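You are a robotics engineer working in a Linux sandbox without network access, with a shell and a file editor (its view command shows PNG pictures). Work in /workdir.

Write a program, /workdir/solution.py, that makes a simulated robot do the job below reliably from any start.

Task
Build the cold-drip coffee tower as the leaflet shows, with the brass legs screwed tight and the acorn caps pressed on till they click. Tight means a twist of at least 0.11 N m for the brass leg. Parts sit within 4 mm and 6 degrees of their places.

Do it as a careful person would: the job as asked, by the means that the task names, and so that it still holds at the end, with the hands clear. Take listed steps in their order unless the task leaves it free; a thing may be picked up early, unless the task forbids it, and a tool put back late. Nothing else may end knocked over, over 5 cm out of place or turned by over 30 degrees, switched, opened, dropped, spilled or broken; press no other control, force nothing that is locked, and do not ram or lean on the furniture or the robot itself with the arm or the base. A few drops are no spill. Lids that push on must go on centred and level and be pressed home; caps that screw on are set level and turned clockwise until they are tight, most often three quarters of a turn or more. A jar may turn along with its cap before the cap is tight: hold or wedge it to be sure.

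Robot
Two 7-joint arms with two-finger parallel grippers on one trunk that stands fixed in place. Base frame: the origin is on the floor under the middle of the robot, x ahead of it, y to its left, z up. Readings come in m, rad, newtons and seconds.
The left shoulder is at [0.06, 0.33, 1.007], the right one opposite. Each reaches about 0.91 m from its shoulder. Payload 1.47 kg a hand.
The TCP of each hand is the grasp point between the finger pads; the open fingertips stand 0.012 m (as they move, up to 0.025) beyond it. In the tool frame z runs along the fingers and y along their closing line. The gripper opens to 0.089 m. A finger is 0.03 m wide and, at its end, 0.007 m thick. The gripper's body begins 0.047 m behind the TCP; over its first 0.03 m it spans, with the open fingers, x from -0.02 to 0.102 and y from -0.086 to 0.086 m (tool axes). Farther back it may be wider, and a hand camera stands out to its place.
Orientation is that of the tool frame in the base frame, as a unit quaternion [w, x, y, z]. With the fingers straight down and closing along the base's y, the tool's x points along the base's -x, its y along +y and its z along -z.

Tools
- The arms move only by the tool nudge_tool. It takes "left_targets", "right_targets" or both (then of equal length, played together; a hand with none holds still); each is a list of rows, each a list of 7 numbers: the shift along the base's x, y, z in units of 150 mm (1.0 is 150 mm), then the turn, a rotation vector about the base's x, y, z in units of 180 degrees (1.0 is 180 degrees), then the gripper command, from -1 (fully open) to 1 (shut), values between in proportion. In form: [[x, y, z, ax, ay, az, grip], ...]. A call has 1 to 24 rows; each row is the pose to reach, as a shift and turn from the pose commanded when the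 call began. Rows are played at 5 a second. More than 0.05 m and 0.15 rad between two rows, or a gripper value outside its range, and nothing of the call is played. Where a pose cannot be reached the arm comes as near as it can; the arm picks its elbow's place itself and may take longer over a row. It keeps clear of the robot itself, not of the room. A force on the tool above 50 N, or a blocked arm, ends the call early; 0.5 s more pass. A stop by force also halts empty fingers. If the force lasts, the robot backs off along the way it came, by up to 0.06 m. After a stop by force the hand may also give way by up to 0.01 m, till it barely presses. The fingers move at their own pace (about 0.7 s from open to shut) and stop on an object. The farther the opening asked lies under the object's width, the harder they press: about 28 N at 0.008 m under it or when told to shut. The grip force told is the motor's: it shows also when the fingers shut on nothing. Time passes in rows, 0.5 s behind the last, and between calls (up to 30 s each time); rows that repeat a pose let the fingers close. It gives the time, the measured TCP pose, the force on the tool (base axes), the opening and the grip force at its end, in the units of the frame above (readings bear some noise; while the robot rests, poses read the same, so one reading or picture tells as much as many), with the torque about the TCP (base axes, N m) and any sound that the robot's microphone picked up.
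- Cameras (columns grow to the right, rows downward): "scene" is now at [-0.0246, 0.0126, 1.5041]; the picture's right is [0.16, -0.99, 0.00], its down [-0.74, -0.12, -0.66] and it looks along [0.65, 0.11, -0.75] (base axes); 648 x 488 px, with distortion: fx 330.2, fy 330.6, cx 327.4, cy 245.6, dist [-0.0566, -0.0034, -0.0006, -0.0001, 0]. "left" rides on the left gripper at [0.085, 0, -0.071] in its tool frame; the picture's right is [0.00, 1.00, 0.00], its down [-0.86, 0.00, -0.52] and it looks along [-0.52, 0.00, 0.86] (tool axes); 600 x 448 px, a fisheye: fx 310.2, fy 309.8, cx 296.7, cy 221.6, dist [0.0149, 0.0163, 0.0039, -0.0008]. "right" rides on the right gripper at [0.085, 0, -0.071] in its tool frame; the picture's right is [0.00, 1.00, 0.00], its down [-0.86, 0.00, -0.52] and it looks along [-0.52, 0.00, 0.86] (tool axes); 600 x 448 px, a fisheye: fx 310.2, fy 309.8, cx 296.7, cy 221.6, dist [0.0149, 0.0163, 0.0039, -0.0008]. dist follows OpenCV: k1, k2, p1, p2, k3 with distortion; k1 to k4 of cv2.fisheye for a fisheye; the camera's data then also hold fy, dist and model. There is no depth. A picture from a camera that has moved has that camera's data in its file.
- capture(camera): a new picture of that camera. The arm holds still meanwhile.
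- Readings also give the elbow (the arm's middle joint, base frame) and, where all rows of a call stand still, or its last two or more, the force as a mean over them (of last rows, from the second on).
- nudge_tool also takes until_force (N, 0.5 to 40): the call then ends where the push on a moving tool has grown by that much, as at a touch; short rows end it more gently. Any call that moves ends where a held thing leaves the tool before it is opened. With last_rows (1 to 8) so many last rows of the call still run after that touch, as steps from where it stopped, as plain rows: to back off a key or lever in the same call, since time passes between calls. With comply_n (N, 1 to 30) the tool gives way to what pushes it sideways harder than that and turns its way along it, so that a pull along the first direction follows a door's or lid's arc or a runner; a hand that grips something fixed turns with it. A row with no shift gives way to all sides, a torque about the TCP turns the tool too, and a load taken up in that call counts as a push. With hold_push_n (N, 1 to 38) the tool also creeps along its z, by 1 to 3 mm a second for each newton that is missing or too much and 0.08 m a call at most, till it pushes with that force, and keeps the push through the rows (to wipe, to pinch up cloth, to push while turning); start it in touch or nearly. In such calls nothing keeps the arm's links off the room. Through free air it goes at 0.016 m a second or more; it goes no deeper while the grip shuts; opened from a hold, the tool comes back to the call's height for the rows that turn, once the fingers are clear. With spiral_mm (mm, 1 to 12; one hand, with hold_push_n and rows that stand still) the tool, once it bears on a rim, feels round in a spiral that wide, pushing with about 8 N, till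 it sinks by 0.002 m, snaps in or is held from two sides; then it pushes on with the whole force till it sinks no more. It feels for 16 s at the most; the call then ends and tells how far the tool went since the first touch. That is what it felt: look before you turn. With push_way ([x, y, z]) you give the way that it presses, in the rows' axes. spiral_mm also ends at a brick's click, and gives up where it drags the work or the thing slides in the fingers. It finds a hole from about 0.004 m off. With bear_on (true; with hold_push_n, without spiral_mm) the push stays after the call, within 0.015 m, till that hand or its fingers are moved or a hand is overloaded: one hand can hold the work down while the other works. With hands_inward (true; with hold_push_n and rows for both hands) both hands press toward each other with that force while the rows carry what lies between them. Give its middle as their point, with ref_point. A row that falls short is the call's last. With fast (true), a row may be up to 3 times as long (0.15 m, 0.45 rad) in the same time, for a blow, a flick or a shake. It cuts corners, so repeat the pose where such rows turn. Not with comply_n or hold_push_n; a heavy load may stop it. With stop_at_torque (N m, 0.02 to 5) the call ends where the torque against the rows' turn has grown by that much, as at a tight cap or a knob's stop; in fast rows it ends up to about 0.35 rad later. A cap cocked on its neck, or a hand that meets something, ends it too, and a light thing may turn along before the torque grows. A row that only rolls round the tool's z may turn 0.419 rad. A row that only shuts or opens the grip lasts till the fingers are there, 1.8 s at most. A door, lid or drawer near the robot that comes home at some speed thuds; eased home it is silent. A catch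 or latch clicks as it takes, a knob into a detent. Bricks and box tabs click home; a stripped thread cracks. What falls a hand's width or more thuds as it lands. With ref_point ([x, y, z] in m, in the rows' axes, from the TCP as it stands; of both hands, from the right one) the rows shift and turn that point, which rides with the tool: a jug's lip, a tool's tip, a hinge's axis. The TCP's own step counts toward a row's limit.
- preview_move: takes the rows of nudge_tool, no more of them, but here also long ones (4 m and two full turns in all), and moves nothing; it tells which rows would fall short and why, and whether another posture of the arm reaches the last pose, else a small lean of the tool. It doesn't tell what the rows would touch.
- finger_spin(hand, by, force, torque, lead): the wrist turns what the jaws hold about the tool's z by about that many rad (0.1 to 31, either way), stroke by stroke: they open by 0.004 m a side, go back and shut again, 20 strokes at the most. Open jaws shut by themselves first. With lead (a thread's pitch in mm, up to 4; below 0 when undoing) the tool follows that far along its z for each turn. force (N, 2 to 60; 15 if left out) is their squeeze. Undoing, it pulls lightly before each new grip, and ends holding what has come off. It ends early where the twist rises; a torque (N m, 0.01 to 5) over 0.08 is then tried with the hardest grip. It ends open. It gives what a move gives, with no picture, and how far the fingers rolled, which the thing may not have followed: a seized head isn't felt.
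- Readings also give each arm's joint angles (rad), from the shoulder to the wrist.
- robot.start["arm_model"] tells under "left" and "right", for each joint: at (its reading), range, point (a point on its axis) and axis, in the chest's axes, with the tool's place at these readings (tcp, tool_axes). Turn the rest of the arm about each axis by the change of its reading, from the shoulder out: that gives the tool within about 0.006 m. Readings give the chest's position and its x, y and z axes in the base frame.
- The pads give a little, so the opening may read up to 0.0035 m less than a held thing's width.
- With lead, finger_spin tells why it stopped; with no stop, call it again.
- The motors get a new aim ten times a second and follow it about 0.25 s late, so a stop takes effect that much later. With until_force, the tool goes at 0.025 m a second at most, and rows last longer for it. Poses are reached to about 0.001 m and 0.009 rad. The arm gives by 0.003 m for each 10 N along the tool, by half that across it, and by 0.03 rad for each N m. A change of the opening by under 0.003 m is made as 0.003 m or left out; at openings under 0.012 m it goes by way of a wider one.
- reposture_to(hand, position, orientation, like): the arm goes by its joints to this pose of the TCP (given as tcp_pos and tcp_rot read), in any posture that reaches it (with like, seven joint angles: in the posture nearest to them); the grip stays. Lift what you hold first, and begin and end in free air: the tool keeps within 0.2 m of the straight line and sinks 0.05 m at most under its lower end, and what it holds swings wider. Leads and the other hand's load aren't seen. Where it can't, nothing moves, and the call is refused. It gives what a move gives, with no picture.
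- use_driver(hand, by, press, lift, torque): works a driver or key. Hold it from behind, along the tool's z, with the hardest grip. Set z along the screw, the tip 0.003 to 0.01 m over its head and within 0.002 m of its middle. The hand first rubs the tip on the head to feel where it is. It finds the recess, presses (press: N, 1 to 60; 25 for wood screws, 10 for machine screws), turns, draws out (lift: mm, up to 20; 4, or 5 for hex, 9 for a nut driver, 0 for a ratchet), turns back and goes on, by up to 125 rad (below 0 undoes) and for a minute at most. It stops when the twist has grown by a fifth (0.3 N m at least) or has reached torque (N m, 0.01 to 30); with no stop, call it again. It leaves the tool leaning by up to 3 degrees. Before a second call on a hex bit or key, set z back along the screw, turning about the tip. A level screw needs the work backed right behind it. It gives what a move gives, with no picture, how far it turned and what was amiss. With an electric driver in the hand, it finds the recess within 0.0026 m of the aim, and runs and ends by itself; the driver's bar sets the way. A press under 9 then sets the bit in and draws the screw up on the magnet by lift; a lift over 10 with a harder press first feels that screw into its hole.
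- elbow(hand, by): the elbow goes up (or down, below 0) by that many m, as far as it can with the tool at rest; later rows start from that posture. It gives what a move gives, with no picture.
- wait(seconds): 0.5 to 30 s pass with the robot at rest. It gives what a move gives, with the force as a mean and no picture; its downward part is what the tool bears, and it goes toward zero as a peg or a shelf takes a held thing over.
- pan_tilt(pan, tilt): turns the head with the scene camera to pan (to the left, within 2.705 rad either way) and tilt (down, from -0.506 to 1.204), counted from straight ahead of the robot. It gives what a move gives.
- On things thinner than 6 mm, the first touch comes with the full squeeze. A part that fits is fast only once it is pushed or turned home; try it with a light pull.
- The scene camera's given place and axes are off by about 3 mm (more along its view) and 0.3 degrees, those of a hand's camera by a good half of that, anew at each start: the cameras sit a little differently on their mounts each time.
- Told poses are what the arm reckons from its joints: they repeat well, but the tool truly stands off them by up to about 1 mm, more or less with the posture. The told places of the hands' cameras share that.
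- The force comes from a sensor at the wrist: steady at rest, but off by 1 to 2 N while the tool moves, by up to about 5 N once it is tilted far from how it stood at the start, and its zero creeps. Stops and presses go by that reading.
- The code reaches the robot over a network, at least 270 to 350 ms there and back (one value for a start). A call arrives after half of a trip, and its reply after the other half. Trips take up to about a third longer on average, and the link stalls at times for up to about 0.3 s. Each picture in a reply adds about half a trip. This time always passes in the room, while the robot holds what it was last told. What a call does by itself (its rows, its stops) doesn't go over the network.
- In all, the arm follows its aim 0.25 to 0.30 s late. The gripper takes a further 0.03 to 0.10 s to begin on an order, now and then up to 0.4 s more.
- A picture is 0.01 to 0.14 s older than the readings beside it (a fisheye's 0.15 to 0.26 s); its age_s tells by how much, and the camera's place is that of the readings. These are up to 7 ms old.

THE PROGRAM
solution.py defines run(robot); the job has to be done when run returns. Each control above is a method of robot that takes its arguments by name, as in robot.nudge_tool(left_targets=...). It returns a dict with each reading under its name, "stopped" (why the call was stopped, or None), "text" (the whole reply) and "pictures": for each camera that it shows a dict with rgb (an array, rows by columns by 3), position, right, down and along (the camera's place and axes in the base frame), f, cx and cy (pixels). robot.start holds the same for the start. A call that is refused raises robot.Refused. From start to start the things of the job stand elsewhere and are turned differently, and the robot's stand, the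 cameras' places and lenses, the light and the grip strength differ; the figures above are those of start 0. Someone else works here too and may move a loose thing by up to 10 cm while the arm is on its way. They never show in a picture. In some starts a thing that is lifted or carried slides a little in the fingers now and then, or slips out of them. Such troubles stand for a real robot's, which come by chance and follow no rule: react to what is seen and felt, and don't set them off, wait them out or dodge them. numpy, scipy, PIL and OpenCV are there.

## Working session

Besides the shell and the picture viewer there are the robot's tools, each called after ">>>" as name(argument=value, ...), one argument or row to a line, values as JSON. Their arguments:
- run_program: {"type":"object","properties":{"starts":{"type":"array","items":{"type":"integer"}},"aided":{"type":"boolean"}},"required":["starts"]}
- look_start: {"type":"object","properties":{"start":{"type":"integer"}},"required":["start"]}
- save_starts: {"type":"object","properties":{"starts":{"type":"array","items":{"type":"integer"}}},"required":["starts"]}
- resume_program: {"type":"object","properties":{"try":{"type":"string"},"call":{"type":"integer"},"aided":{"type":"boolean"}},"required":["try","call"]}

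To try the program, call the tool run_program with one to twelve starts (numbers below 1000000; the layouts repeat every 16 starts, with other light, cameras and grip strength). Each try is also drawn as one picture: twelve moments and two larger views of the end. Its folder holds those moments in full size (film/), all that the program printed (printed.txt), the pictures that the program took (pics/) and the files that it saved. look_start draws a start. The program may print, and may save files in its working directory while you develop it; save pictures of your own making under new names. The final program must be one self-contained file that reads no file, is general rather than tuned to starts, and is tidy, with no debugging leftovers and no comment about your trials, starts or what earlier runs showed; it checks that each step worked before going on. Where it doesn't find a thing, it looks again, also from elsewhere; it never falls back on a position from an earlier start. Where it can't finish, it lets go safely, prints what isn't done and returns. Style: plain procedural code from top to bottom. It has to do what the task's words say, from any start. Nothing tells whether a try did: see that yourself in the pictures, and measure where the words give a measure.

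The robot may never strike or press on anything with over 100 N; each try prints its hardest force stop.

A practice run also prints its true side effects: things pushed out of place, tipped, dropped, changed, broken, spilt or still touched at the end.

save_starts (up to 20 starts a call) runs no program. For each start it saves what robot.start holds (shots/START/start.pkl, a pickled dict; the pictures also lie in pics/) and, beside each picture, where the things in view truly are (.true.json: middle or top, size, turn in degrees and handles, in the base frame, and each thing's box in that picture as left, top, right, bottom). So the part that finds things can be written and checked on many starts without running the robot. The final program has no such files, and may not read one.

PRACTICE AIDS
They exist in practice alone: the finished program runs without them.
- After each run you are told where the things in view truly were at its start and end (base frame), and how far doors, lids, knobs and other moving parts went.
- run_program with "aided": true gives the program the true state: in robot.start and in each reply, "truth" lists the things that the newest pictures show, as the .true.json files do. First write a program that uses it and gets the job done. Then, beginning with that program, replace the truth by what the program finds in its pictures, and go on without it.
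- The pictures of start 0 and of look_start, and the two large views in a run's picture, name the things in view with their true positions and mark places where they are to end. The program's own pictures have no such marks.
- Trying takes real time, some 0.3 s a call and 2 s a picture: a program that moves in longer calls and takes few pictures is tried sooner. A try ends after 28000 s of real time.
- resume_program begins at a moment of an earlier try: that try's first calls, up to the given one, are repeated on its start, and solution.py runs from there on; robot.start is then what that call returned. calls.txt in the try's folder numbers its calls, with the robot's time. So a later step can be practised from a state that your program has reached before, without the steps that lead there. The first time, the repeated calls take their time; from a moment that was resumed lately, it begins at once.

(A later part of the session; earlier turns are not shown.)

>>> run_program(
  starts=[83,85,86,87,89,90,91,92,94,95,96,97],
)

```text
start 83: the program ran to its end; ended at 1409 s after 542 calls; force stops 0; side effects: none; picture: runs/035_start83/film.png
truly, at the start (base frame, m): coffee tower base middle [0.658, 0.082, 0.77], turned -6.0 degrees; wide-hole shelf middle [0.531, 0.413, 0.785], turned -87.0 degrees; narrow-hole shelf middle [0.695, 0.422, 0.785], turned -87.0 degrees; black post middle [0.479, -0.118, 0.819], turned -83.0 degrees; black post middle [0.559, -0.108, 0.819], turned -83.0 degrees; black post middle [0.638, -0.098, 0.819], turned -83.0 degrees; black post middle [0.718, -0.088, 0.819], turned -83.0 degrees; cold brew carafe middle [0.506, -0.294, 0.801], turned -83.0 degrees; grounds cup middle [0.617, -0.29, 0.795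], turned -83.0 degrees; stem filter middle [0.552, -0.211, 0.802], turned -83.0 degrees; drip tank middle [0.734, -0.262, 0.811], turned -83.0 degrees; drip tank lid middle [0.685, -0.167, 0.777], turned -83.0 degrees; brass leg middle [0.501, 0.275, 0.832], turned -87.0 degrees; brass leg middle [0.581, 0.28, 0.832], turned -87.0 degrees; brass leg middle [0.66, 0.284, 0.832], turned -87.0 degrees; brass leg middle [0.74, 0.288, 0.832], turned -87.0 degrees
truly, at the end (base frame, m): coffee tower base middle [0.538, 0.076, 0.77], turned -5.0 degrees; wide-hole shelf middle [0.539, 0.075, 0.895], turned 175.0 degrees; narrow-hole shelf middle [0.538, 0.076, 1.002], turned 175.0 degrees; black post middle [0.477, 0.033, 0.959], turned -66.0 degrees; black post middle [0.484, 0.129, 0.959], turned -60.0 degrees; black post middle [0.592, 0.023, 0.959], turned -60.0 degrees; black post middle [0.6, 0.119, 0.959], turned -63.0 degrees; cold brew carafe middle [0.538, 0.076, 0.819], turned -93.0 degrees; grounds cup middle [0.539, 0.076, 0.913], turned -82.0 degrees; stem filter middle [0.539, 0.075, 0.924], turned -56.0 degrees; drip tank middle [0.539, 0.077, 1.034], turned -48.0 degrees; drip tank lid middle [0.539, 0.076, 1.093], turned -58.0 degrees; brass leg middle [0.592, 0.024, 0.85], turned -108.0 degrees; brass leg middle [0.6, 0.119, 0.85], turned -100.0 degrees; brass leg middle [0.477, 0.033, 0.85], turned -115.0 degrees; brass leg middle [0.485, 0.129, 0.85], turned -104.0 degrees
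The tower is built.

start 85: the program ran to its end; ended at 1319 s after 436 calls; force stops 0; side effects: none; picture: runs/035_start85/film.png
truly, at the start (base frame, m): coffee tower base middle [0.633, 0.114, 0.77], turned -146.0 degrees; wide-hole shelf middle [0.525, 0.456, 0.785], turned -89.0 degrees; narrow-hole shelf middle [0.689, 0.459, 0.785], turned -89.0 degrees; black post middle [0.469, -0.092, 0.819], turned -84.0 degrees; black post middle [0.549, -0.083, 0.819], turned -84.0 degrees; black post middle [0.628, -0.074, 0.819], turned -84.0 degrees; black post middle [0.708, -0.065, 0.819], turned -84.0 degrees; cold brew carafe middle [0.493, -0.268, 0.801], turned -84.0 degrees; grounds cup middle [0.604, -0.266, 0.795], turned -84.0 degrees; stem filter middle [0.54, -0.186, 0.802], turned -84.0 degrees; drip tank middle [0.722, -0.24, 0.811], turned -84.0 degrees; drip tank lid middle [0.674, -0.144, 0.777], turned -84.0 degrees; brass leg middle [0.49, 0.32, 0.832], turned -89.0 degrees; brass leg middle [0.57, 0.321, 0.832], turned -89.0 degrees; brass leg middle [0.65, 0.323, 0.832], turned -89.0 degrees; brass leg middle [0.73, 0.324, 0.832], turned -89.0 degrees
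truly, at the end (base frame, m): coffee tower base middle [0.53, 0.113, 0.77], turned -146.0 degrees; wide-hole shelf middle [0.53, 0.113, 0.895], turned -145.0 degrees; narrow-hole shelf middle [0.638, 0.339, 0.796], turned -110.0 degrees; black post middle [0.509, 0.04, 0.959], turned -75.0 degrees; black post middle [0.455, 0.12, 0.959], turned -73.0 degrees; black post middle [0.604, 0.105, 0.959], turned -69.0 degrees; black post middle [0.551, 0.185, 0.959], turned -58.0 degrees; cold brew carafe middle [0.53, 0.114, 0.819], turned -63.0 degrees; grounds cup middle [0.53, 0.114, 0.913], turned -47.0 degrees; stem filter middle [0.53, 0.114, 0.924], turned -61.0 degrees; drip tank middle [0.722, -0.24, 0.811], turned -84.0 degrees; drip tank lid middle [0.674, -0.144, 0.777], turned -84.0 degrees; brass leg middle [0.605, 0.105, 0.85], turned -104.0 degrees; brass leg middle [0.509, 0.04, 0.85], turned -112.0 degrees; brass leg middle [0.551, 0.185, 0.85], turned -95.0 degrees; brass leg middle [0.455, 0.12, 0.85], turned -109.0 degrees
Stopped: the narrow-hole shelf cannot be found.
Not done: lay narrow shelf, press caps, set tank, set lid

start 86: the program ran to its end; ended at 1452 s after 545 calls; force stops 0; side effects: none; picture: runs/035_start86/film.png
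truly, at the start (base frame, m): coffee tower base middle [0.662, 0.001, 0.77], turned 127.0 degrees; wide-hole shelf middle [0.492, 0.349, 0.785], turned -90.0 degrees; narrow-hole shelf middle [0.656, 0.35, 0.785], turned -90.0 degrees; black post middle [0.479, -0.214, 0.819], turned -88.0 degrees; black post middle [0.559, -0.211, 0.819], turned -88.0 degrees; black post middle [0.638, -0.207, 0.819], turned -88.0 degrees; black post middle [0.718, -0.204, 0.819], turned -88.0 degrees; cold brew carafe middle [0.491, -0.392, 0.801], turned -88.0 degrees; grounds cup middle [0.602, -0.397, 0.795], turned -88.0 degrees; stem filter middle [0.543, -0.313, 0.802], turned -88.0 degrees; drip tank middle [0.721, -0.379, 0.811], turned -88.0 degrees; drip tank lid middle [0.68, -0.28, 0.777], turned -88.0 degrees; brass leg middle [0.454, 0.212, 0.832], turned -90.0 degrees; brass leg middle [0.534, 0.213, 0.832], turned -90.0 degrees; brass leg middle [0.614, 0.213, 0.832], turned -90.0 degrees; brass leg middle [0.694, 0.214, 0.832], turned -90.0 degrees
truly, at the end (base frame, m): coffee tower base middle [0.513, 0.002, 0.77], turned 130.0 degrees; wide-hole shelf middle [0.513, 0.002, 0.895], turned 130.0 degrees; narrow-hole shelf middle [0.512, 0.002, 1.002], turned -50.0 degrees; black post middle [0.439, 0.016, 0.959], turned -74.0 degrees; black post middle [0.514, -0.073, 0.959], turned -49.0 degrees; black post middle [0.512, 0.077, 0.959], turned -58.0 degrees; black post middle [0.587, -0.011, 0.959], turned -67.0 degrees; cold brew carafe middle [0.513, 0.003, 0.819], turned 48.0 degrees; grounds cup middle [0.513, 0.002, 0.913], turned -44.0 degrees; stem filter middle [0.512, 0.001, 0.924], turned -48.0 degrees; drip tank middle [0.513, 0.002, 1.034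], turned -44.0 degrees; drip tank lid middle [0.513, 0.001, 1.093], turned -56.0 degrees; brass leg middle [0.587, -0.011, 0.85], turned -105.0 degrees; brass leg middle [0.514, -0.073, 0.85], turned -115.0 degrees; brass leg middle [0.512, 0.078, 0.85], turned -106.0 degrees; brass leg middle [0.439, 0.016, 0.85], turned -114.0 degrees
The tower is built.

start 87: the program ran to its end; ended at 1500 s after 560 calls; force stops 0; side effects: none; picture: runs/035_start87/film.png
truly, at the start (base frame, m): coffee tower base middle [0.597, 0.105, 0.77], turned -146.0 degrees; wide-hole shelf middle [0.51, 0.446, 0.785], turned -79.0 degrees; narrow-hole shelf middle [0.671, 0.477, 0.785], turned -79.0 degrees; black post middle [0.474, -0.1, 0.819], turned -89.0 degrees; black post middle [0.554, -0.099, 0.819], turned -89.0 degrees; black post middle [0.634, -0.099, 0.819], turned -89.0 degrees; black post middle [0.714, -0.098, 0.819], turned -89.0 degrees; cold brew carafe middle [0.481, -0.278, 0.801], turned -89.0 degrees; grounds cup middle [0.591, -0.287, 0.795], turned -89.0 degrees; stem filter middle [0.535, -0.202, 0.802], turned -89.0 degrees; drip tank middle [0.711, -0.273, 0.811], turned -89.0 degrees; drip tank lid middle [0.673, -0.172, 0.777], turned -89.0 degrees; brass leg middle [0.498, 0.305, 0.832], turned -79.0 degrees; brass leg middle [0.577, 0.32, 0.832], turned -79.0 degrees; brass leg middle [0.655, 0.336, 0.832], turned -79.0 degrees; brass leg middle [0.734, 0.351, 0.832], turned -79.0 degrees
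truly, at the end (base frame, m): coffee tower base middle [0.539, 0.098, 0.77], turned -147.0 degrees; wide-hole shelf middle [0.54, 0.098, 0.895], turned -146.0 degrees; narrow-hole shelf middle [0.54, 0.098, 1.002], turned -147.0 degrees; black post middle [0.518, 0.026, 0.959], turned -81.0 degrees; black post middle [0.465, 0.106, 0.959], turned -78.0 degrees; black post middle [0.615, 0.09, 0.959], turned -71.0 degrees; black post middle [0.561, 0.17, 0.959], turned -65.0 degrees; cold brew carafe middle [0.54, 0.098, 0.819], turned -66.0 degrees; grounds cup middle [0.54, 0.098, 0.913], turned -52.0 degrees; stem filter middle [0.54, 0.098, 0.924], turned -64.0 degrees; drip tank middle [0.541, 0.098, 1.034], turned -53.0 degrees; drip tank lid middle [0.541, 0.099, 1.093], turned -63.0 degrees; brass leg middle [0.614, 0.09, 0.85], turned -97.0 degrees; brass leg middle [0.517, 0.026, 0.85], turned -110.0 degrees; brass leg middle [0.561, 0.17, 0.85], turned -93.0 degrees; brass leg middle [0.465, 0.106, 0.85], turned -107.0 degrees
The tower is built.

start 89: the program ran to its end; ended at 1496 s after 553 calls; force stops 0; side effects: none; picture: runs/035_start89/film.png
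truly, at the start (base frame, m): coffee tower base middle [0.605, 0.107, 0.77], turned -111.0 degrees; wide-hole shelf middle [0.495, 0.433, 0.785], turned -92.0 degrees; narrow-hole shelf middle [0.659, 0.428, 0.785], turned -92.0 degrees; black post middle [0.465, -0.112, 0.819], turned -87.0 degrees; black post middle [0.545, -0.108, 0.819], turned -87.0 degrees; black post middle [0.625, -0.104, 0.819], turned -87.0 degrees; black post middle [0.705, -0.1, 0.819], turned -87.0 degrees; cold brew carafe middle [0.479, -0.289, 0.801], turned -87.0 degrees; grounds cup middle [0.589, -0.294, 0.795], turned -87.0 degrees; stem filter middle [0.551, -0.166, 0.802], turned 85.0 degrees; drip tank middle [0.709, -0.275, 0.811], turned -87.0 degrees; drip tank lid middle [0.667, -0.176, 0.777], turned -87.0 degrees; brass leg middle [0.453, 0.298, 0.832], turned -92.0 degrees; brass leg middle [0.533, 0.295, 0.832], turned -92.0 degrees; brass leg middle [0.612, 0.293, 0.832], turned -92.0 degrees; brass leg middle [0.692, 0.29, 0.832], turned -92.0 degrees
truly, at the end (base frame, m): coffee tower base middle [0.51, 0.091, 0.77], turned -109.0 degrees; wide-hole shelf middle [0.511, 0.091, 0.895], turned 71.0 degrees; narrow-hole shelf middle [0.51, 0.091, 1.002], turned 71.0 degrees; black post middle [0.445, 0.052, 0.959], turned -71.0 degrees; black post middle [0.536, 0.02, 0.959], turned -87.0 degrees; black post middle [0.484, 0.161, 0.959], turned -37.0 degrees; black post middle [0.575, 0.129, 0.959], turned -64.0 degrees; cold brew carafe middle [0.51, 0.091, 0.819], turned -28.0 degrees; grounds cup middle [0.511, 0.091, 0.913], turned -48.0 degrees; stem filter middle [0.511, 0.092, 0.924], turned 75.0 degrees; drip tank middle [0.51, 0.092, 1.034], turned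 -49.0 degrees; drip tank lid middle [0.51, 0.092, 1.093], turned -58.0 degrees; brass leg middle [0.536, 0.02, 0.85], turned -118.0 degrees; brass leg middle [0.574, 0.129, 0.85], turned -108.0 degrees; brass leg middle [0.445, 0.052, 0.85], turned -118.0 degrees; brass leg middle [0.484, 0.161, 0.85], turned -104.0 degrees
The tower is built.

start 90: the program ran to its end; ended at 1447 s after 548 calls; force stops 0; side effects: none; picture: runs/035_start90/film.png
truly, at the start (base frame, m): coffee tower base middle [0.583, 0.004, 0.77], turned 49.0 degrees; wide-hole shelf middle [0.494, 0.368, 0.785], turned -92.0 degrees; narrow-hole shelf middle [0.658, 0.362, 0.785], turned -92.0 degrees; black post middle [0.48, -0.2, 0.819], turned -84.0 degrees; black post middle [0.56, -0.192, 0.819], turned -84.0 degrees; black post middle [0.639, -0.185, 0.819], turned -84.0 degrees; black post middle [0.719, -0.177, 0.819], turned -84.0 degrees; cold brew carafe middle [0.503, -0.377, 0.801], turned -84.0 degrees; grounds cup middle [0.613, -0.376, 0.795], turned -84.0 degrees; stem filter middle [0.55, -0.296, 0.802], turned -84.0 degrees; drip tank middle [0.731, -0.351, 0.811], turned -84.0 degrees; drip tank lid middle [0.684, -0.255, 0.777], turned -84.0 degrees; brass leg middle [0.451, 0.234, 0.832], turned -92.0 degrees; brass leg middle [0.531, 0.231, 0.832], turned -92.0 degrees; brass leg middle [0.611, 0.228, 0.832], turned -92.0 degrees; brass leg middle [0.691, 0.225, 0.832], turned -92.0 degrees
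truly, at the end (base frame, m): coffee tower base middle [0.517, 0.016, 0.77], turned 49.0 degrees; wide-hole shelf middle [0.516, 0.015, 0.895], turned -131.0 degrees; narrow-hole shelf middle [0.517, 0.016, 1.002], turned -131.0 degrees; black post middle [0.442, 0.004, 0.959], turned -61.0 degrees; black post middle [0.515, -0.06, 0.959], turned -58.0 degrees; black post middle [0.519, 0.091, 0.959], turned -56.0 degrees; black post middle [0.591, 0.028, 0.959], turned -63.0 degrees; cold brew carafe middle [0.516, 0.016, 0.819], turned -29.0 degrees; grounds cup middle [0.515, 0.016, 0.913], turned -40.0 degrees; stem filter middle [0.515, 0.015, 0.924], turned -51.0 degrees; drip tank middle [0.517, 0.017, 1.034], turned -44.0 degrees; drip tank lid middle [0.517, 0.017, 1.093], turned -53.0 degrees; brass leg middle [0.591, 0.028, 0.85], turned -107.0 degrees; brass leg middle [0.515, -0.059, 0.85], turned -118.0 degrees; brass leg middle [0.519, 0.091, 0.85], turned -104.0 degrees; brass leg middle [0.443, 0.004, 0.85], turned -117.0 degrees
The tower is built.

start 91: the program ran to its end; ended at 1522 s after 596 calls; force stops 0; side effects: none; picture: runs/035_start91/film.png
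truly, at the start (base frame, m): coffee tower base middle [0.662, 0.045, 0.77], turned 83.0 degrees; wide-hole shelf middle [0.585, 0.401, 0.785], turned -95.0 degrees; narrow-hole shelf middle [0.748, 0.386, 0.785], turned -95.0 degrees; black post middle [0.529, -0.175, 0.819], turned -85.0 degrees; black post middle [0.609, -0.168, 0.819], turned -85.0 degrees; black post middle [0.689, -0.161, 0.819], turned -85.0 degrees; black post middle [0.768, -0.154, 0.819], turned -85.0 degrees; cold brew carafe middle [0.55, -0.351, 0.801], turned -85.0 degrees; grounds cup middle [0.66, -0.352, 0.795], turned -85.0 degrees; stem filter middle [0.598, -0.271, 0.802], turned -85.0 degrees; drip tank middle [0.779, -0.328, 0.811], turned -85.0 degrees; drip tank lid middle [0.733, -0.231, 0.777], turned -85.0 degrees; brass leg middle [0.535, 0.269, 0.832], turned -95.0 degrees; brass leg middle [0.614, 0.262, 0.832], turned -95.0 degrees; brass leg middle [0.694, 0.254, 0.832], turned -95.0 degrees; brass leg middle [0.774, 0.247, 0.832], turned -95.0 degrees
truly, at the end (base frame, m): coffee tower base middle [0.575, 0.052, 0.77], turned 83.0 degrees; wide-hole shelf middle [0.575, 0.052, 0.895], turned 83.0 degrees; narrow-hole shelf middle [0.575, 0.052, 1.002], turned 83.0 degrees; black post middle [0.52, 0.001, 0.959], turned -68.0 degrees; black post middle [0.615, -0.012, 0.959], turned -73.0 degrees; black post middle [0.534, 0.116, 0.959], turned -69.0 degrees; black post middle [0.63, 0.104, 0.959], turned -62.0 degrees; cold brew carafe middle [0.575, 0.051, 0.819], turned 0.0 degrees; grounds cup middle [0.575, 0.052, 0.913], turned -46.0 degrees; stem filter middle [0.575, 0.051, 0.924], turned -61.0 degrees; drip tank middle [0.576, 0.052, 1.034], turned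 -48.0 degrees; drip tank lid middle [0.577, 0.051, 1.093], turned -71.0 degrees; brass leg middle [0.615, -0.011, 0.85], turned -115.0 degrees; brass leg middle [0.63, 0.104, 0.85], turned -95.0 degrees; brass leg middle [0.52, 0.001, 0.85], turned -122.0 degrees; brass leg middle [0.534, 0.116, 0.85], turned -107.0 degrees
The tower is built.

start 92: the program ran to its end; ended at 1407 s after 534 calls; force stops 0; side effects: none; picture: runs/035_start92/film.png
truly, at the start (base frame, m): coffee tower base middle [0.628, -0.018, 0.77], turned -163.0 degrees; wide-hole shelf middle [0.519, 0.331, 0.785], turned -86.0 degrees; narrow-hole shelf middle [0.682, 0.341, 0.785], turned -86.0 degrees; black post middle [0.479, -0.18, 0.819], turned -92.0 degrees; black post middle [0.559, -0.182, 0.819], turned -92.0 degrees; black post middle [0.639, -0.184, 0.819], turned -92.0 degrees; black post middle [0.719, -0.187, 0.819], turned -92.0 degrees; cold brew carafe middle [0.479, -0.358, 0.801], turned -92.0 degrees; grounds cup middle [0.589, -0.371, 0.795], turned -92.0 degrees; stem filter middle [0.536, -0.284, 0.802], turned -92.0 degrees; drip tank middle [0.709, -0.361, 0.811], turned -92.0 degrees; drip tank lid middle [0.675, -0.259, 0.777], turned -92.0 degrees; brass leg middle [0.49, 0.192, 0.832], turned -86.0 degrees; brass leg middle [0.569, 0.198, 0.832], turned -86.0 degrees; brass leg middle [0.649, 0.203, 0.832], turned -86.0 degrees; brass leg middle [0.729, 0.208, 0.832], turned -86.0 degrees
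truly, at the end (base frame, m): coffee tower base middle [0.541, 0.008, 0.77], turned -165.0 degrees; wide-hole shelf middle [0.54, 0.007, 0.895], turned 15.0 degrees; narrow-hole shelf middle [0.54, 0.008, 1.002], turned 15.0 degrees; black post middle [0.497, -0.054, 0.959], turned -79.0 degrees; black post middle [0.472, 0.039, 0.959], turned -89.0 degrees; black post middle [0.609, -0.023, 0.959], turned -88.0 degrees; black post middle [0.584, 0.069, 0.959], turned -67.0 degrees; cold brew carafe middle [0.54, 0.007, 0.819], turned -75.0 degrees; grounds cup middle [0.541, 0.007, 0.913], turned -51.0 degrees; stem filter middle [0.54, 0.006, 0.924], turned -63.0 degrees; drip tank middle [0.541, 0.008, 1.034], turned -54.0 degrees; drip tank lid middle [0.541, 0.007, 1.093], turned -64.0 degrees; brass leg middle [0.609, -0.024, 0.85], turned -100.0 degrees; brass leg middle [0.584, 0.069, 0.85], turned -98.0 degrees; brass leg middle [0.497, -0.054, 0.85], turned -114.0 degrees; brass leg middle [0.472, 0.039, 0.85], turned -110.0 degrees
The tower is built.

start 94: the program ran to its end; ended at 1439 s after 552 calls; force stops 0; side effects: none; picture: runs/035_start94/film.png
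truly, at the start (base frame, m): coffee tower base middle [0.677, 0.079, 0.77], turned -118.0 degrees; wide-hole shelf middle [0.533, 0.414, 0.785], turned -99.0 degrees; narrow-hole shelf middle [0.695, 0.387, 0.785], turned -99.0 degrees; black post middle [0.469, -0.131, 0.819], turned -86.0 degrees; black post middle [0.549, -0.125, 0.819], turned -86.0 degrees; black post middle [0.629, -0.119, 0.819], turned -86.0 degrees; black post middle [0.708, -0.113, 0.819], turned -86.0 degrees; cold brew carafe middle [0.488, -0.308, 0.801], turned -86.0 degrees; grounds cup middle [0.598, -0.31, 0.795], turned -86.0 degrees; stem filter middle [0.537, -0.228, 0.802], turned -86.0 degrees; drip tank middle [0.717, -0.288, 0.811], turned -86.0 degrees; drip tank lid middle [0.672, -0.19, 0.777], turned -86.0 degrees; brass leg middle [0.473, 0.286, 0.832], turned -99.0 degrees; brass leg middle [0.552, 0.273, 0.832], turned -99.0 degrees; brass leg middle [0.631, 0.26, 0.832], turned -99.0 degrees; brass leg middle [0.71, 0.247, 0.832], turned -99.0 degrees
truly, at the end (base frame, m): coffee tower base middle [0.513, 0.081, 0.77], turned -118.0 degrees; wide-hole shelf middle [0.513, 0.081, 0.895], turned 62.0 degrees; narrow-hole shelf middle [0.513, 0.081, 1.002], turned 61.0 degrees; black post middle [0.444, 0.053, 0.959], turned -66.0 degrees; black post middle [0.529, 0.008, 0.959], turned -48.0 degrees; black post middle [0.498, 0.155, 0.959], turned -58.0 degrees; black post middle [0.583, 0.11, 0.959], turned -64.0 degrees; cold brew carafe middle [0.513, 0.081, 0.819], turned -24.0 degrees; grounds cup middle [0.514, 0.081, 0.913], turned -45.0 degrees; stem filter middle [0.514, 0.081, 0.924], turned -56.0 degrees; drip tank middle [0.513, 0.082, 1.034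], turned -47.0 degrees; drip tank lid middle [0.512, 0.082, 1.093], turned -56.0 degrees; brass leg middle [0.529, 0.007, 0.85], turned -120.0 degrees; brass leg middle [0.583, 0.11, 0.85], turned -107.0 degrees; brass leg middle [0.444, 0.052, 0.85], turned -126.0 degrees; brass leg middle [0.498, 0.155, 0.85], turned -106.0 degrees
The tower is built.

start 95: the program ran to its end; ended at 1426 s after 541 calls; force stops 0; side effects: none; picture: runs/035_start95/film.png
truly, at the start (base frame, m): coffee tower base middle [0.66, 0.079, 0.77], turned 92.0 degrees; wide-hole shelf middle [0.529, 0.433, 0.785], turned -84.0 degrees; narrow-hole shelf middle [0.692, 0.448, 0.785], turned -84.0 degrees; black post middle [0.477, -0.094, 0.819], turned -90.0 degrees; black post middle [0.557, -0.093, 0.819], turned -90.0 degrees; black post middle [0.637, -0.093, 0.819], turned -90.0 degrees; black post middle [0.717, -0.093, 0.819], turned -90.0 degrees; cold brew carafe middle [0.483, -0.272, 0.801], turned -90.0 degrees; grounds cup middle [0.593, -0.281, 0.795], turned -90.0 degrees; stem filter middle [0.537, -0.195, 0.802], turned -90.0 degrees; drip tank middle [0.713, -0.268, 0.811], turned -90.0 degrees; drip tank lid middle [0.675, -0.167, 0.777], turned -90.0 degrees; brass leg middle [0.504, 0.294, 0.832], turned -84.0 degrees; brass leg middle [0.584, 0.301, 0.832], turned -84.0 degrees; brass leg middle [0.663, 0.309, 0.832], turned -84.0 degrees; brass leg middle [0.743, 0.317, 0.832], turned -84.0 degrees
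truly, at the end (base frame, m): coffee tower base middle [0.542, 0.097, 0.77], turned 90.0 degrees; wide-hole shelf middle [0.542, 0.097, 0.895], turned 90.0 degrees; narrow-hole shelf middle [0.542, 0.097, 1.002], turned 90.0 degrees; black post middle [0.494, 0.038, 0.959], turned -79.0 degrees; black post middle [0.59, 0.039, 0.959], turned -80.0 degrees; black post middle [0.493, 0.155, 0.959], turned -63.0 degrees; black post middle [0.589, 0.156, 0.959], turned -67.0 degrees; cold brew carafe middle [0.542, 0.097, 0.819], turned -11.0 degrees; grounds cup middle [0.541, 0.097, 0.913], turned -54.0 degrees; stem filter middle [0.541, 0.097, 0.924], turned -64.0 degrees; drip tank middle [0.542, 0.098, 1.034], turned -54.0 degrees; drip tank lid middle [0.541, 0.098, 1.093], turned -63.0 degrees; brass leg middle [0.59, 0.039, 0.85], turned -106.0 degrees; brass leg middle [0.589, 0.155, 0.85], turned -98.0 degrees; brass leg middle [0.494, 0.039, 0.85], turned -113.0 degrees; brass leg middle [0.493, 0.155, 0.85], turned -101.0 degrees
The tower is built.

start 96: the program ran to its end; ended at 742 s after 176 calls; force stops 0; side effects: none; picture: runs/035_start96/film.png
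truly, at the start (base frame, m): coffee tower base middle [0.63, 0.106, 0.77], turned -114.0 degrees; wide-hole shelf middle [0.526, 0.47, 0.785], turned -100.0 degrees; narrow-hole shelf middle [0.688, 0.442, 0.785], turned -100.0 degrees; black post middle [0.459, -0.145, 0.819], turned -76.0 degrees; black post middle [0.537, -0.125, 0.819], turned -76.0 degrees; black post middle [0.614, -0.106, 0.819], turned -76.0 degrees; black post middle [0.692, -0.086, 0.819], turned -76.0 degrees; cold brew carafe middle [0.508, -0.316, 0.801], turned -76.0 degrees; grounds cup middle [0.617, -0.299, 0.795], turned -76.0 degrees; stem filter middle [0.592, -0.227, 0.802], turned 55.0 degrees; drip tank middle [0.73, -0.257, 0.811], turned -76.0 degrees; drip tank lid middle [0.669, -0.168, 0.777], turned -76.0 degrees; brass leg middle [0.466, 0.343, 0.832], turned -100.0 degrees; brass leg middle [0.544, 0.329, 0.832], turned -100.0 degrees; brass leg middle [0.623, 0.315, 0.832], turned -100.0 degrees; brass leg middle [0.702, 0.302, 0.832], turned -100.0 degrees
truly, at the end (base frame, m): coffee tower base middle [0.506, 0.091, 0.77], turned -113.0 degrees; wide-hole shelf middle [0.526, 0.47, 0.785], turned -100.0 degrees; narrow-hole shelf middle [0.688, 0.442, 0.785], turned -100.0 degrees; black post middle [0.459, -0.145, 0.819], turned -76.0 degrees; black post middle [0.537, -0.125, 0.819], turned -76.0 degrees; black post middle [0.614, -0.106, 0.819], turned -76.0 degrees; black post middle [0.692, -0.086, 0.819], turned -76.0 degrees; cold brew carafe middle [0.508, -0.316, 0.801], turned -76.0 degrees; grounds cup middle [0.617, -0.299, 0.795], turned -76.0 degrees; stem filter middle [0.592, -0.227, 0.802], turned 55.0 degrees; drip tank middle [0.73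, -0.257, 0.811], turned -76.0 degrees; drip tank lid middle [0.669, -0.168, 0.777], turned -76.0 degrees; brass leg middle [0.528, 0.019, 0.85], turned -136.0 degrees; brass leg middle [0.573, 0.126, 0.85], turned -122.0 degrees; brass leg middle [0.439, 0.056, 0.85], turned -135.0 degrees; brass leg middle [0.484, 0.163, 0.85], turned -117.0 degrees
Stopped: a brass leg does not tighten.
Not done: screw legs, set carafe, lay wide shelf, set cup, set filter, set posts, lay narrow shelf, press caps, set tank, set lid

start 97: the program ran to its end; ended at 1484 s after 574 calls; force stops 0; side effects: none; picture: runs/035_start97/film.png
truly, at the start (base frame, m): coffee tower base middle [0.716, 0.062, 0.77], turned 80.0 degrees; wide-hole shelf middle [0.613, 0.387, 0.785], turned -82.0 degrees; narrow-hole shelf middle [0.776, 0.408, 0.785], turned -82.0 degrees; black post middle [0.56, -0.18, 0.819], turned -81.0 degrees; black post middle [0.639, -0.168, 0.819], turned -81.0 degrees; black post middle [0.718, -0.156, 0.819], turned -81.0 degrees; black post middle [0.797, -0.144, 0.819], turned -81.0 degrees; cold brew carafe middle [0.591, -0.355, 0.801], turned -81.0 degrees; grounds cup middle [0.702, -0.349, 0.795], turned -81.0 degrees; stem filter middle [0.691, -0.257, 0.802], turned -101.0 degrees; drip tank middle [0.818, -0.318, 0.811], turned -81.0 degrees; drip tank lid middle [0.767, -0.224, 0.777], turned -81.0 degrees; brass leg middle [0.594, 0.247, 0.832], turned -82.0 degrees; brass leg middle [0.673, 0.257, 0.832], turned -82.0 degrees; brass leg middle [0.752, 0.268, 0.832], turned -82.0 degrees; brass leg middle [0.832, 0.278, 0.832], turned -82.0 degrees
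truly, at the end (base frame, m): coffee tower base middle [0.598, 0.042, 0.77], turned 78.0 degrees; wide-hole shelf middle [0.599, 0.042, 0.895], turned -102.0 degrees; narrow-hole shelf middle [0.598, 0.042, 1.002], turned -102.0 degrees; black post middle [0.539, -0.004, 0.959], turned -64.0 degrees; black post middle [0.632, -0.024, 0.959], turned -69.0 degrees; black post middle [0.563, 0.109, 0.959], turned -67.0 degrees; black post middle [0.658, 0.089, 0.959], turned -61.0 degrees; cold brew carafe middle [0.599, 0.043, 0.819], turned 1.0 degrees; grounds cup middle [0.598, 0.042, 0.913], turned -45.0 degrees; stem filter middle [0.597, 0.041, 0.924], turned -73.0 degrees; drip tank middle [0.599, 0.042, 1.034], turned -45.0 degrees; drip tank lid middle [0.599, 0.043, 1.093], turned -55.0 degrees; brass leg middle [0.633, -0.025, 0.85], turned -95.0 degrees; brass leg middle [0.657, 0.089, 0.85], turned -97.0 degrees; brass leg middle [0.539, -0.004, 0.85], turned -111.0 degrees; brass leg middle [0.563, 0.109, 0.85], turned -98.0 degrees
The tower is built.
```

View /workdir/runs/035_start85/film.png

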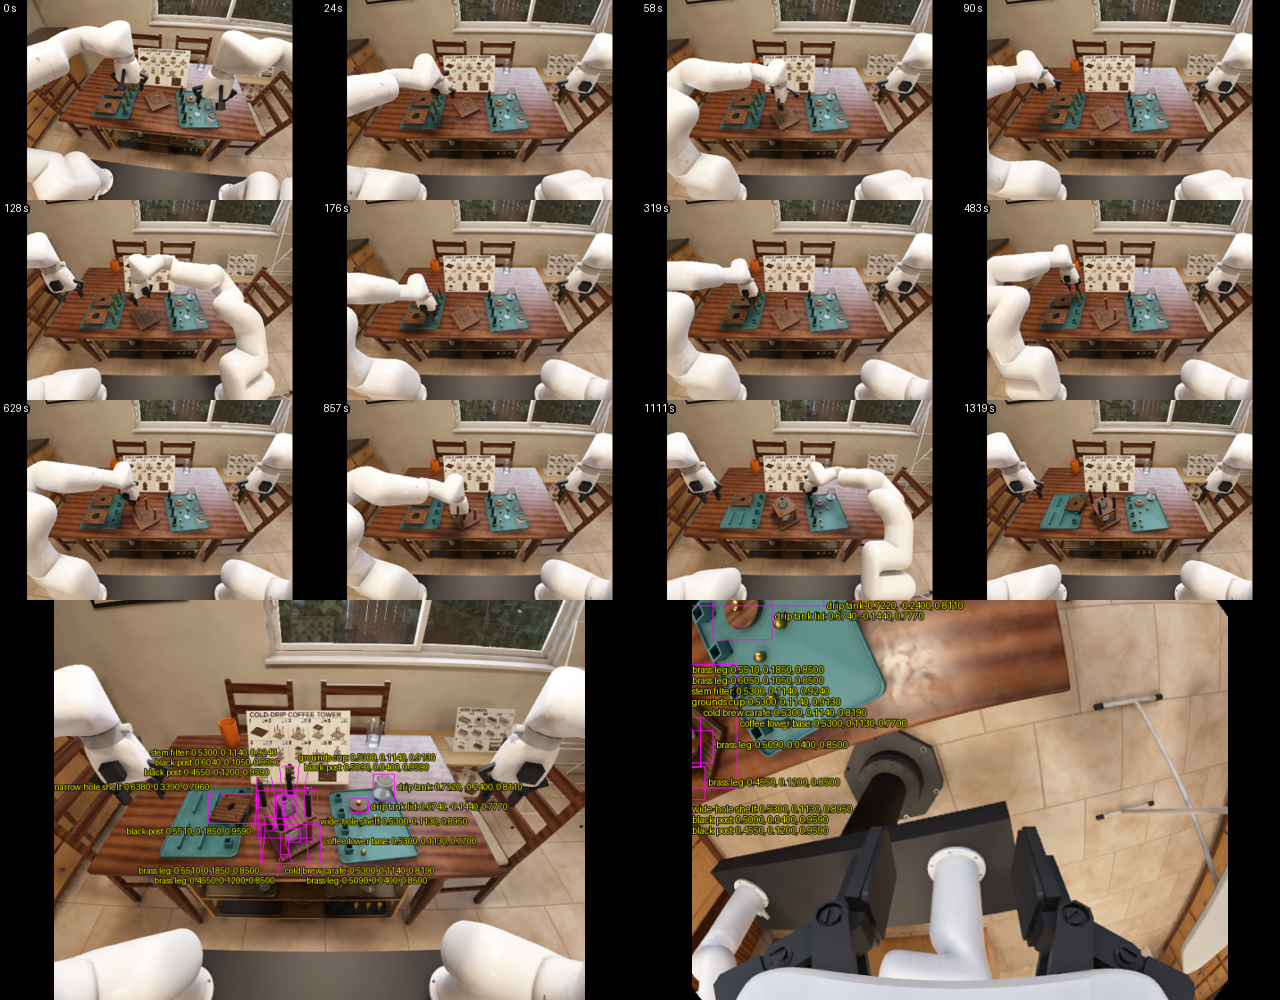

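```bash
cd /workdir; ls runs/035_start85 runs/035_start85/pics | head -30; tail -40 runs/035_start85/calls.txt | cut -c1-330; echo; tail -32 runs/035_start96/calls.txt | cut -c1-330
```

```text
runs/035_start85:
calls.txt
film
film.png
pics
printed.txt
solution.py

runs/035_start85/pics:
000_left.json
000_left.png
000_right.json
000_right.png
000_scene.json
000_scene.png
008_scene.json
008_scene.png
010_left.json
010_left.png
013_left.json
013_left.png
016_left.json
016_left.png
019_left.json
019_left.png
030_left.json
030_left.png
034_left.json
034_left.png
037_left.json
397 1235.6 s nudge_tool
398 1237.3 s nudge_tool
399 1239.8 s nudge_tool
400 1240.2 s capture
401 1243.8 s nudge_tool
402 1244.1 s capture
403 1246.2 s nudge_tool
404 1247.5 s nudge_tool
405 1249.7 s nudge_tool
406 1253.3 s nudge_tool
407 1255.2 s nudge_tool
408 1257.3 s nudge_tool
409 1257.7 s capture
410 1262.6 s nudge_tool
411 1266.9 s nudge_tool
412 1267.2 s capture
413 1273.1 s nudge_tool
414 1273.5 s capture
415 1275.3 s nudge_tool
416 1277.7 s nudge_tool
417 1278.9 s nudge_tool
418 1279.3 s capture
419 1281.5 s nudge_tool
420 1283.2 s nudge_tool
421 1285.7 s nudge_tool
422 1286.1 s capture
423 1288.9 s nudge_tool
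424 1290.0 s nudge_tool
425 1293.8 s nudge_tool
426 1294.2 s capture
427 1296.9 s nudge_tool
428 1297.2 s capture
429 1301.7 s nudge_tool
430 1302.0 s capture
431 1307.9 s nudge_tool
432 1308.2 s capture
433 1313.1 s nudge_tool
434 1316.2 s nudge_tool
435 1317.6 s nudge_tool
436 1319.2 s nudge_tool

145 585.9 s nudge_tool
146 588.3 s nudge_tool
147 588.6 s capture
148 592.3 s nudge_tool
149 592.6 s capture
150 594.8 s nudge_tool
151 596.0 s nudge_tool
152 597.3 s nudge_tool
153 599.3 s nudge_tool
154 658.9 s finger_spin
155 701.2 s finger_spin
156 702.8 s nudge_tool
157 704.9 s nudge_tool
158 706.9 s nudge_tool
159 709.0 s nudge_tool
160 711.0 s nudge_tool
161 712.9 s nudge_tool
162 715.0 s nudge_tool
163 717.0 s nudge_tool
164 719.0 s nudge_tool
165 721.3 s nudge_tool
166 723.4 s nudge_tool
167 725.5 s nudge_tool
168 727.5 s nudge_tool
169 729.5 s nudge_tool
170 731.6 s nudge_tool
171 733.6 s nudge_tool
172 734.9 s nudge_tool
173 736.2 s nudge_tool
174 739.5 s nudge_tool
175 740.5 s nudge_tool
176 742.0 s nudge_tool
```

```bash
cd /workdir; cat > /tmp/mont.py <<'E'
import sys, glob, cv2, numpy as np
folder=sys.argv[1]; nums=sys.argv[2:]
ims=[]
for n in nums:
    f=glob.glob(f'/workdir/runs/{folder}/pics/{int(n):03d}_*.png')[0]
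    im=cv2.imread(f); im=cv2.resize(im,(600,448)); cv2.putText(im,n,(10,30),0,1,(0,255,255),2); ims.append(im)
while len(ims)%3: ims.append(0*ims[0])
cv2.imwrite('/workdir/v/a.png',np.vstack([np.hstack(ims[i:i+3]) for i in range(0,len(ims),3)]))
E
python3 /tmp/mont.py 035_start85 414 418 422 426 428 430; cp v/a.png v/b.png;  grep -n capture runs/035_start96/calls.txt | tail -8; sed -n 75,156p runs/035_start96/calls.txt | awk '{printf "%s ", $0; if (NR%4==0) print ""}'; cat dev/build.py; ls dev
```

```text
121:121 448.1 s capture
123:123 452.6 s capture
135:135 567.6 s capture
137:137 570.3 s capture
139:139 575.1 s capture
143:143 582.6 s capture
147:147 588.6 s capture
149:149 592.6 s capture
75 189.1 s nudge_tool 76 249.0 s finger_spin 77 281.9 s finger_spin 78 283.5 s nudge_tool 
79 285.5 s nudge_tool 80 286.8 s nudge_tool 81 290.6 s nudge_tool 82 292.7 s nudge_tool 
83 293.0 s capture 84 296.1 s nudge_tool 85 296.5 s capture 86 300.4 s nudge_tool 
87 300.7 s capture 88 302.4 s nudge_tool 89 306.6 s nudge_tool 90 307.9 s nudge_tool 
91 308.2 s capture 92 309.9 s nudge_tool 93 311.0 s nudge_tool 94 313.4 s nudge_tool 
95 313.8 s capture 96 317.2 s nudge_tool 97 317.6 s capture 98 319.7 s nudge_tool 
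99 320.9 s nudge_tool 100 322.2 s nudge_tool 101 324.1 s nudge_tool 102 383.7 s finger_spin 
103 416.4 s finger_spin 104 417.5 s nudge_tool 105 419.6 s nudge_tool 106 420.8 s nudge_tool 
107 424.6 s nudge_tool 108 426.7 s nudge_tool 109 427.0 s capture 110 430.0 s nudge_tool 
111 430.3 s capture 112 434.4 s nudge_tool 113 434.7 s capture 114 436.3 s nudge_tool 
115 440.6 s nudge_tool 116 441.8 s nudge_tool 117 442.1 s capture 118 443.8 s nudge_tool 
119 445.4 s nudge_tool 120 447.8 s nudge_tool 121 448.1 s capture 122 452.3 s nudge_tool 
123 452.6 s capture 124 454.7 s nudge_tool 125 455.9 s nudge_tool 126 457.2 s nudge_tool 
127 459.1 s nudge_tool 128 518.7 s finger_spin 129 559.8 s finger_spin 130 560.9 s nudge_tool 
131 562.9 s nudge_tool 132 564.2 s nudge_tool 133 565.3 s nudge_tool 134 567.3 s nudge_tool 
135 567.6 s capture 136 569.9 s nudge_tool 137 570.3 s capture 138 574.8 s nudge_tool 
139 575.1 s capture 140 576.8 s nudge_tool 141 581.1 s nudge_tool 142 582.3 s nudge_tool 
143 582.6 s capture 144 584.3 s nudge_tool 145 585.9 s nudge_tool 146 588.3 s nudge_tool 
147 588.6 s capture 148 592.3 s nudge_tool 149 592.6 s capture 150 594.8 s nudge_tool 
151 596.0 s nudge_tool 152 597.3 s nudge_tool 153 599.3 s nudge_tool 154 658.9 s finger_spin 
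155 701.2 s finger_spin 156 702.8 s nudge_tool import sys, glob, pickle
s = '\n\n'.join(open(f).read().rstrip('\n') + '\n' for f in sorted(glob.glob('/workdir/src/*.py'))) + open('/workdir/dev/proxy.py').read()
args = sys.argv[1:]
if args and args[0][0].isdigit():
    st = pickle.load(open(f'/workdir/runs/{args[0]}/saves.pkl', 'rb'))[args[1]]
    s += f"RESUME = '{pickle.dumps(st).hex()}'\n"; print('resume at call', st['n']); args = args[2:]
s += '\n'.join(args) + '\n'
open('/workdir/solution.py', 'w').write(s); compile(s, 'solution.py', 'exec')
build.py
cal.py
final.py
geo.py
held.py
hv.py
m1.py
m2.py
m3.py
m4.py
mech.py
mot.py
moved.py
odd.py
press.py
proxy.py
show.py
vt.pyTraceback (most recent call last):
  File "/tmp/mont.py", line 5, in <module>
    f=glob.glob(f'/workdir/runs/{folder}/pics/{int(n):03d}_*.png')[0]
      ~~~~~~~~~~~~~~~~~~~~~~~~~~~~~~~~~~~~~~~~~~~~~~~~~~~~~~~~~~~~^^^
IndexError: list index out of range
```

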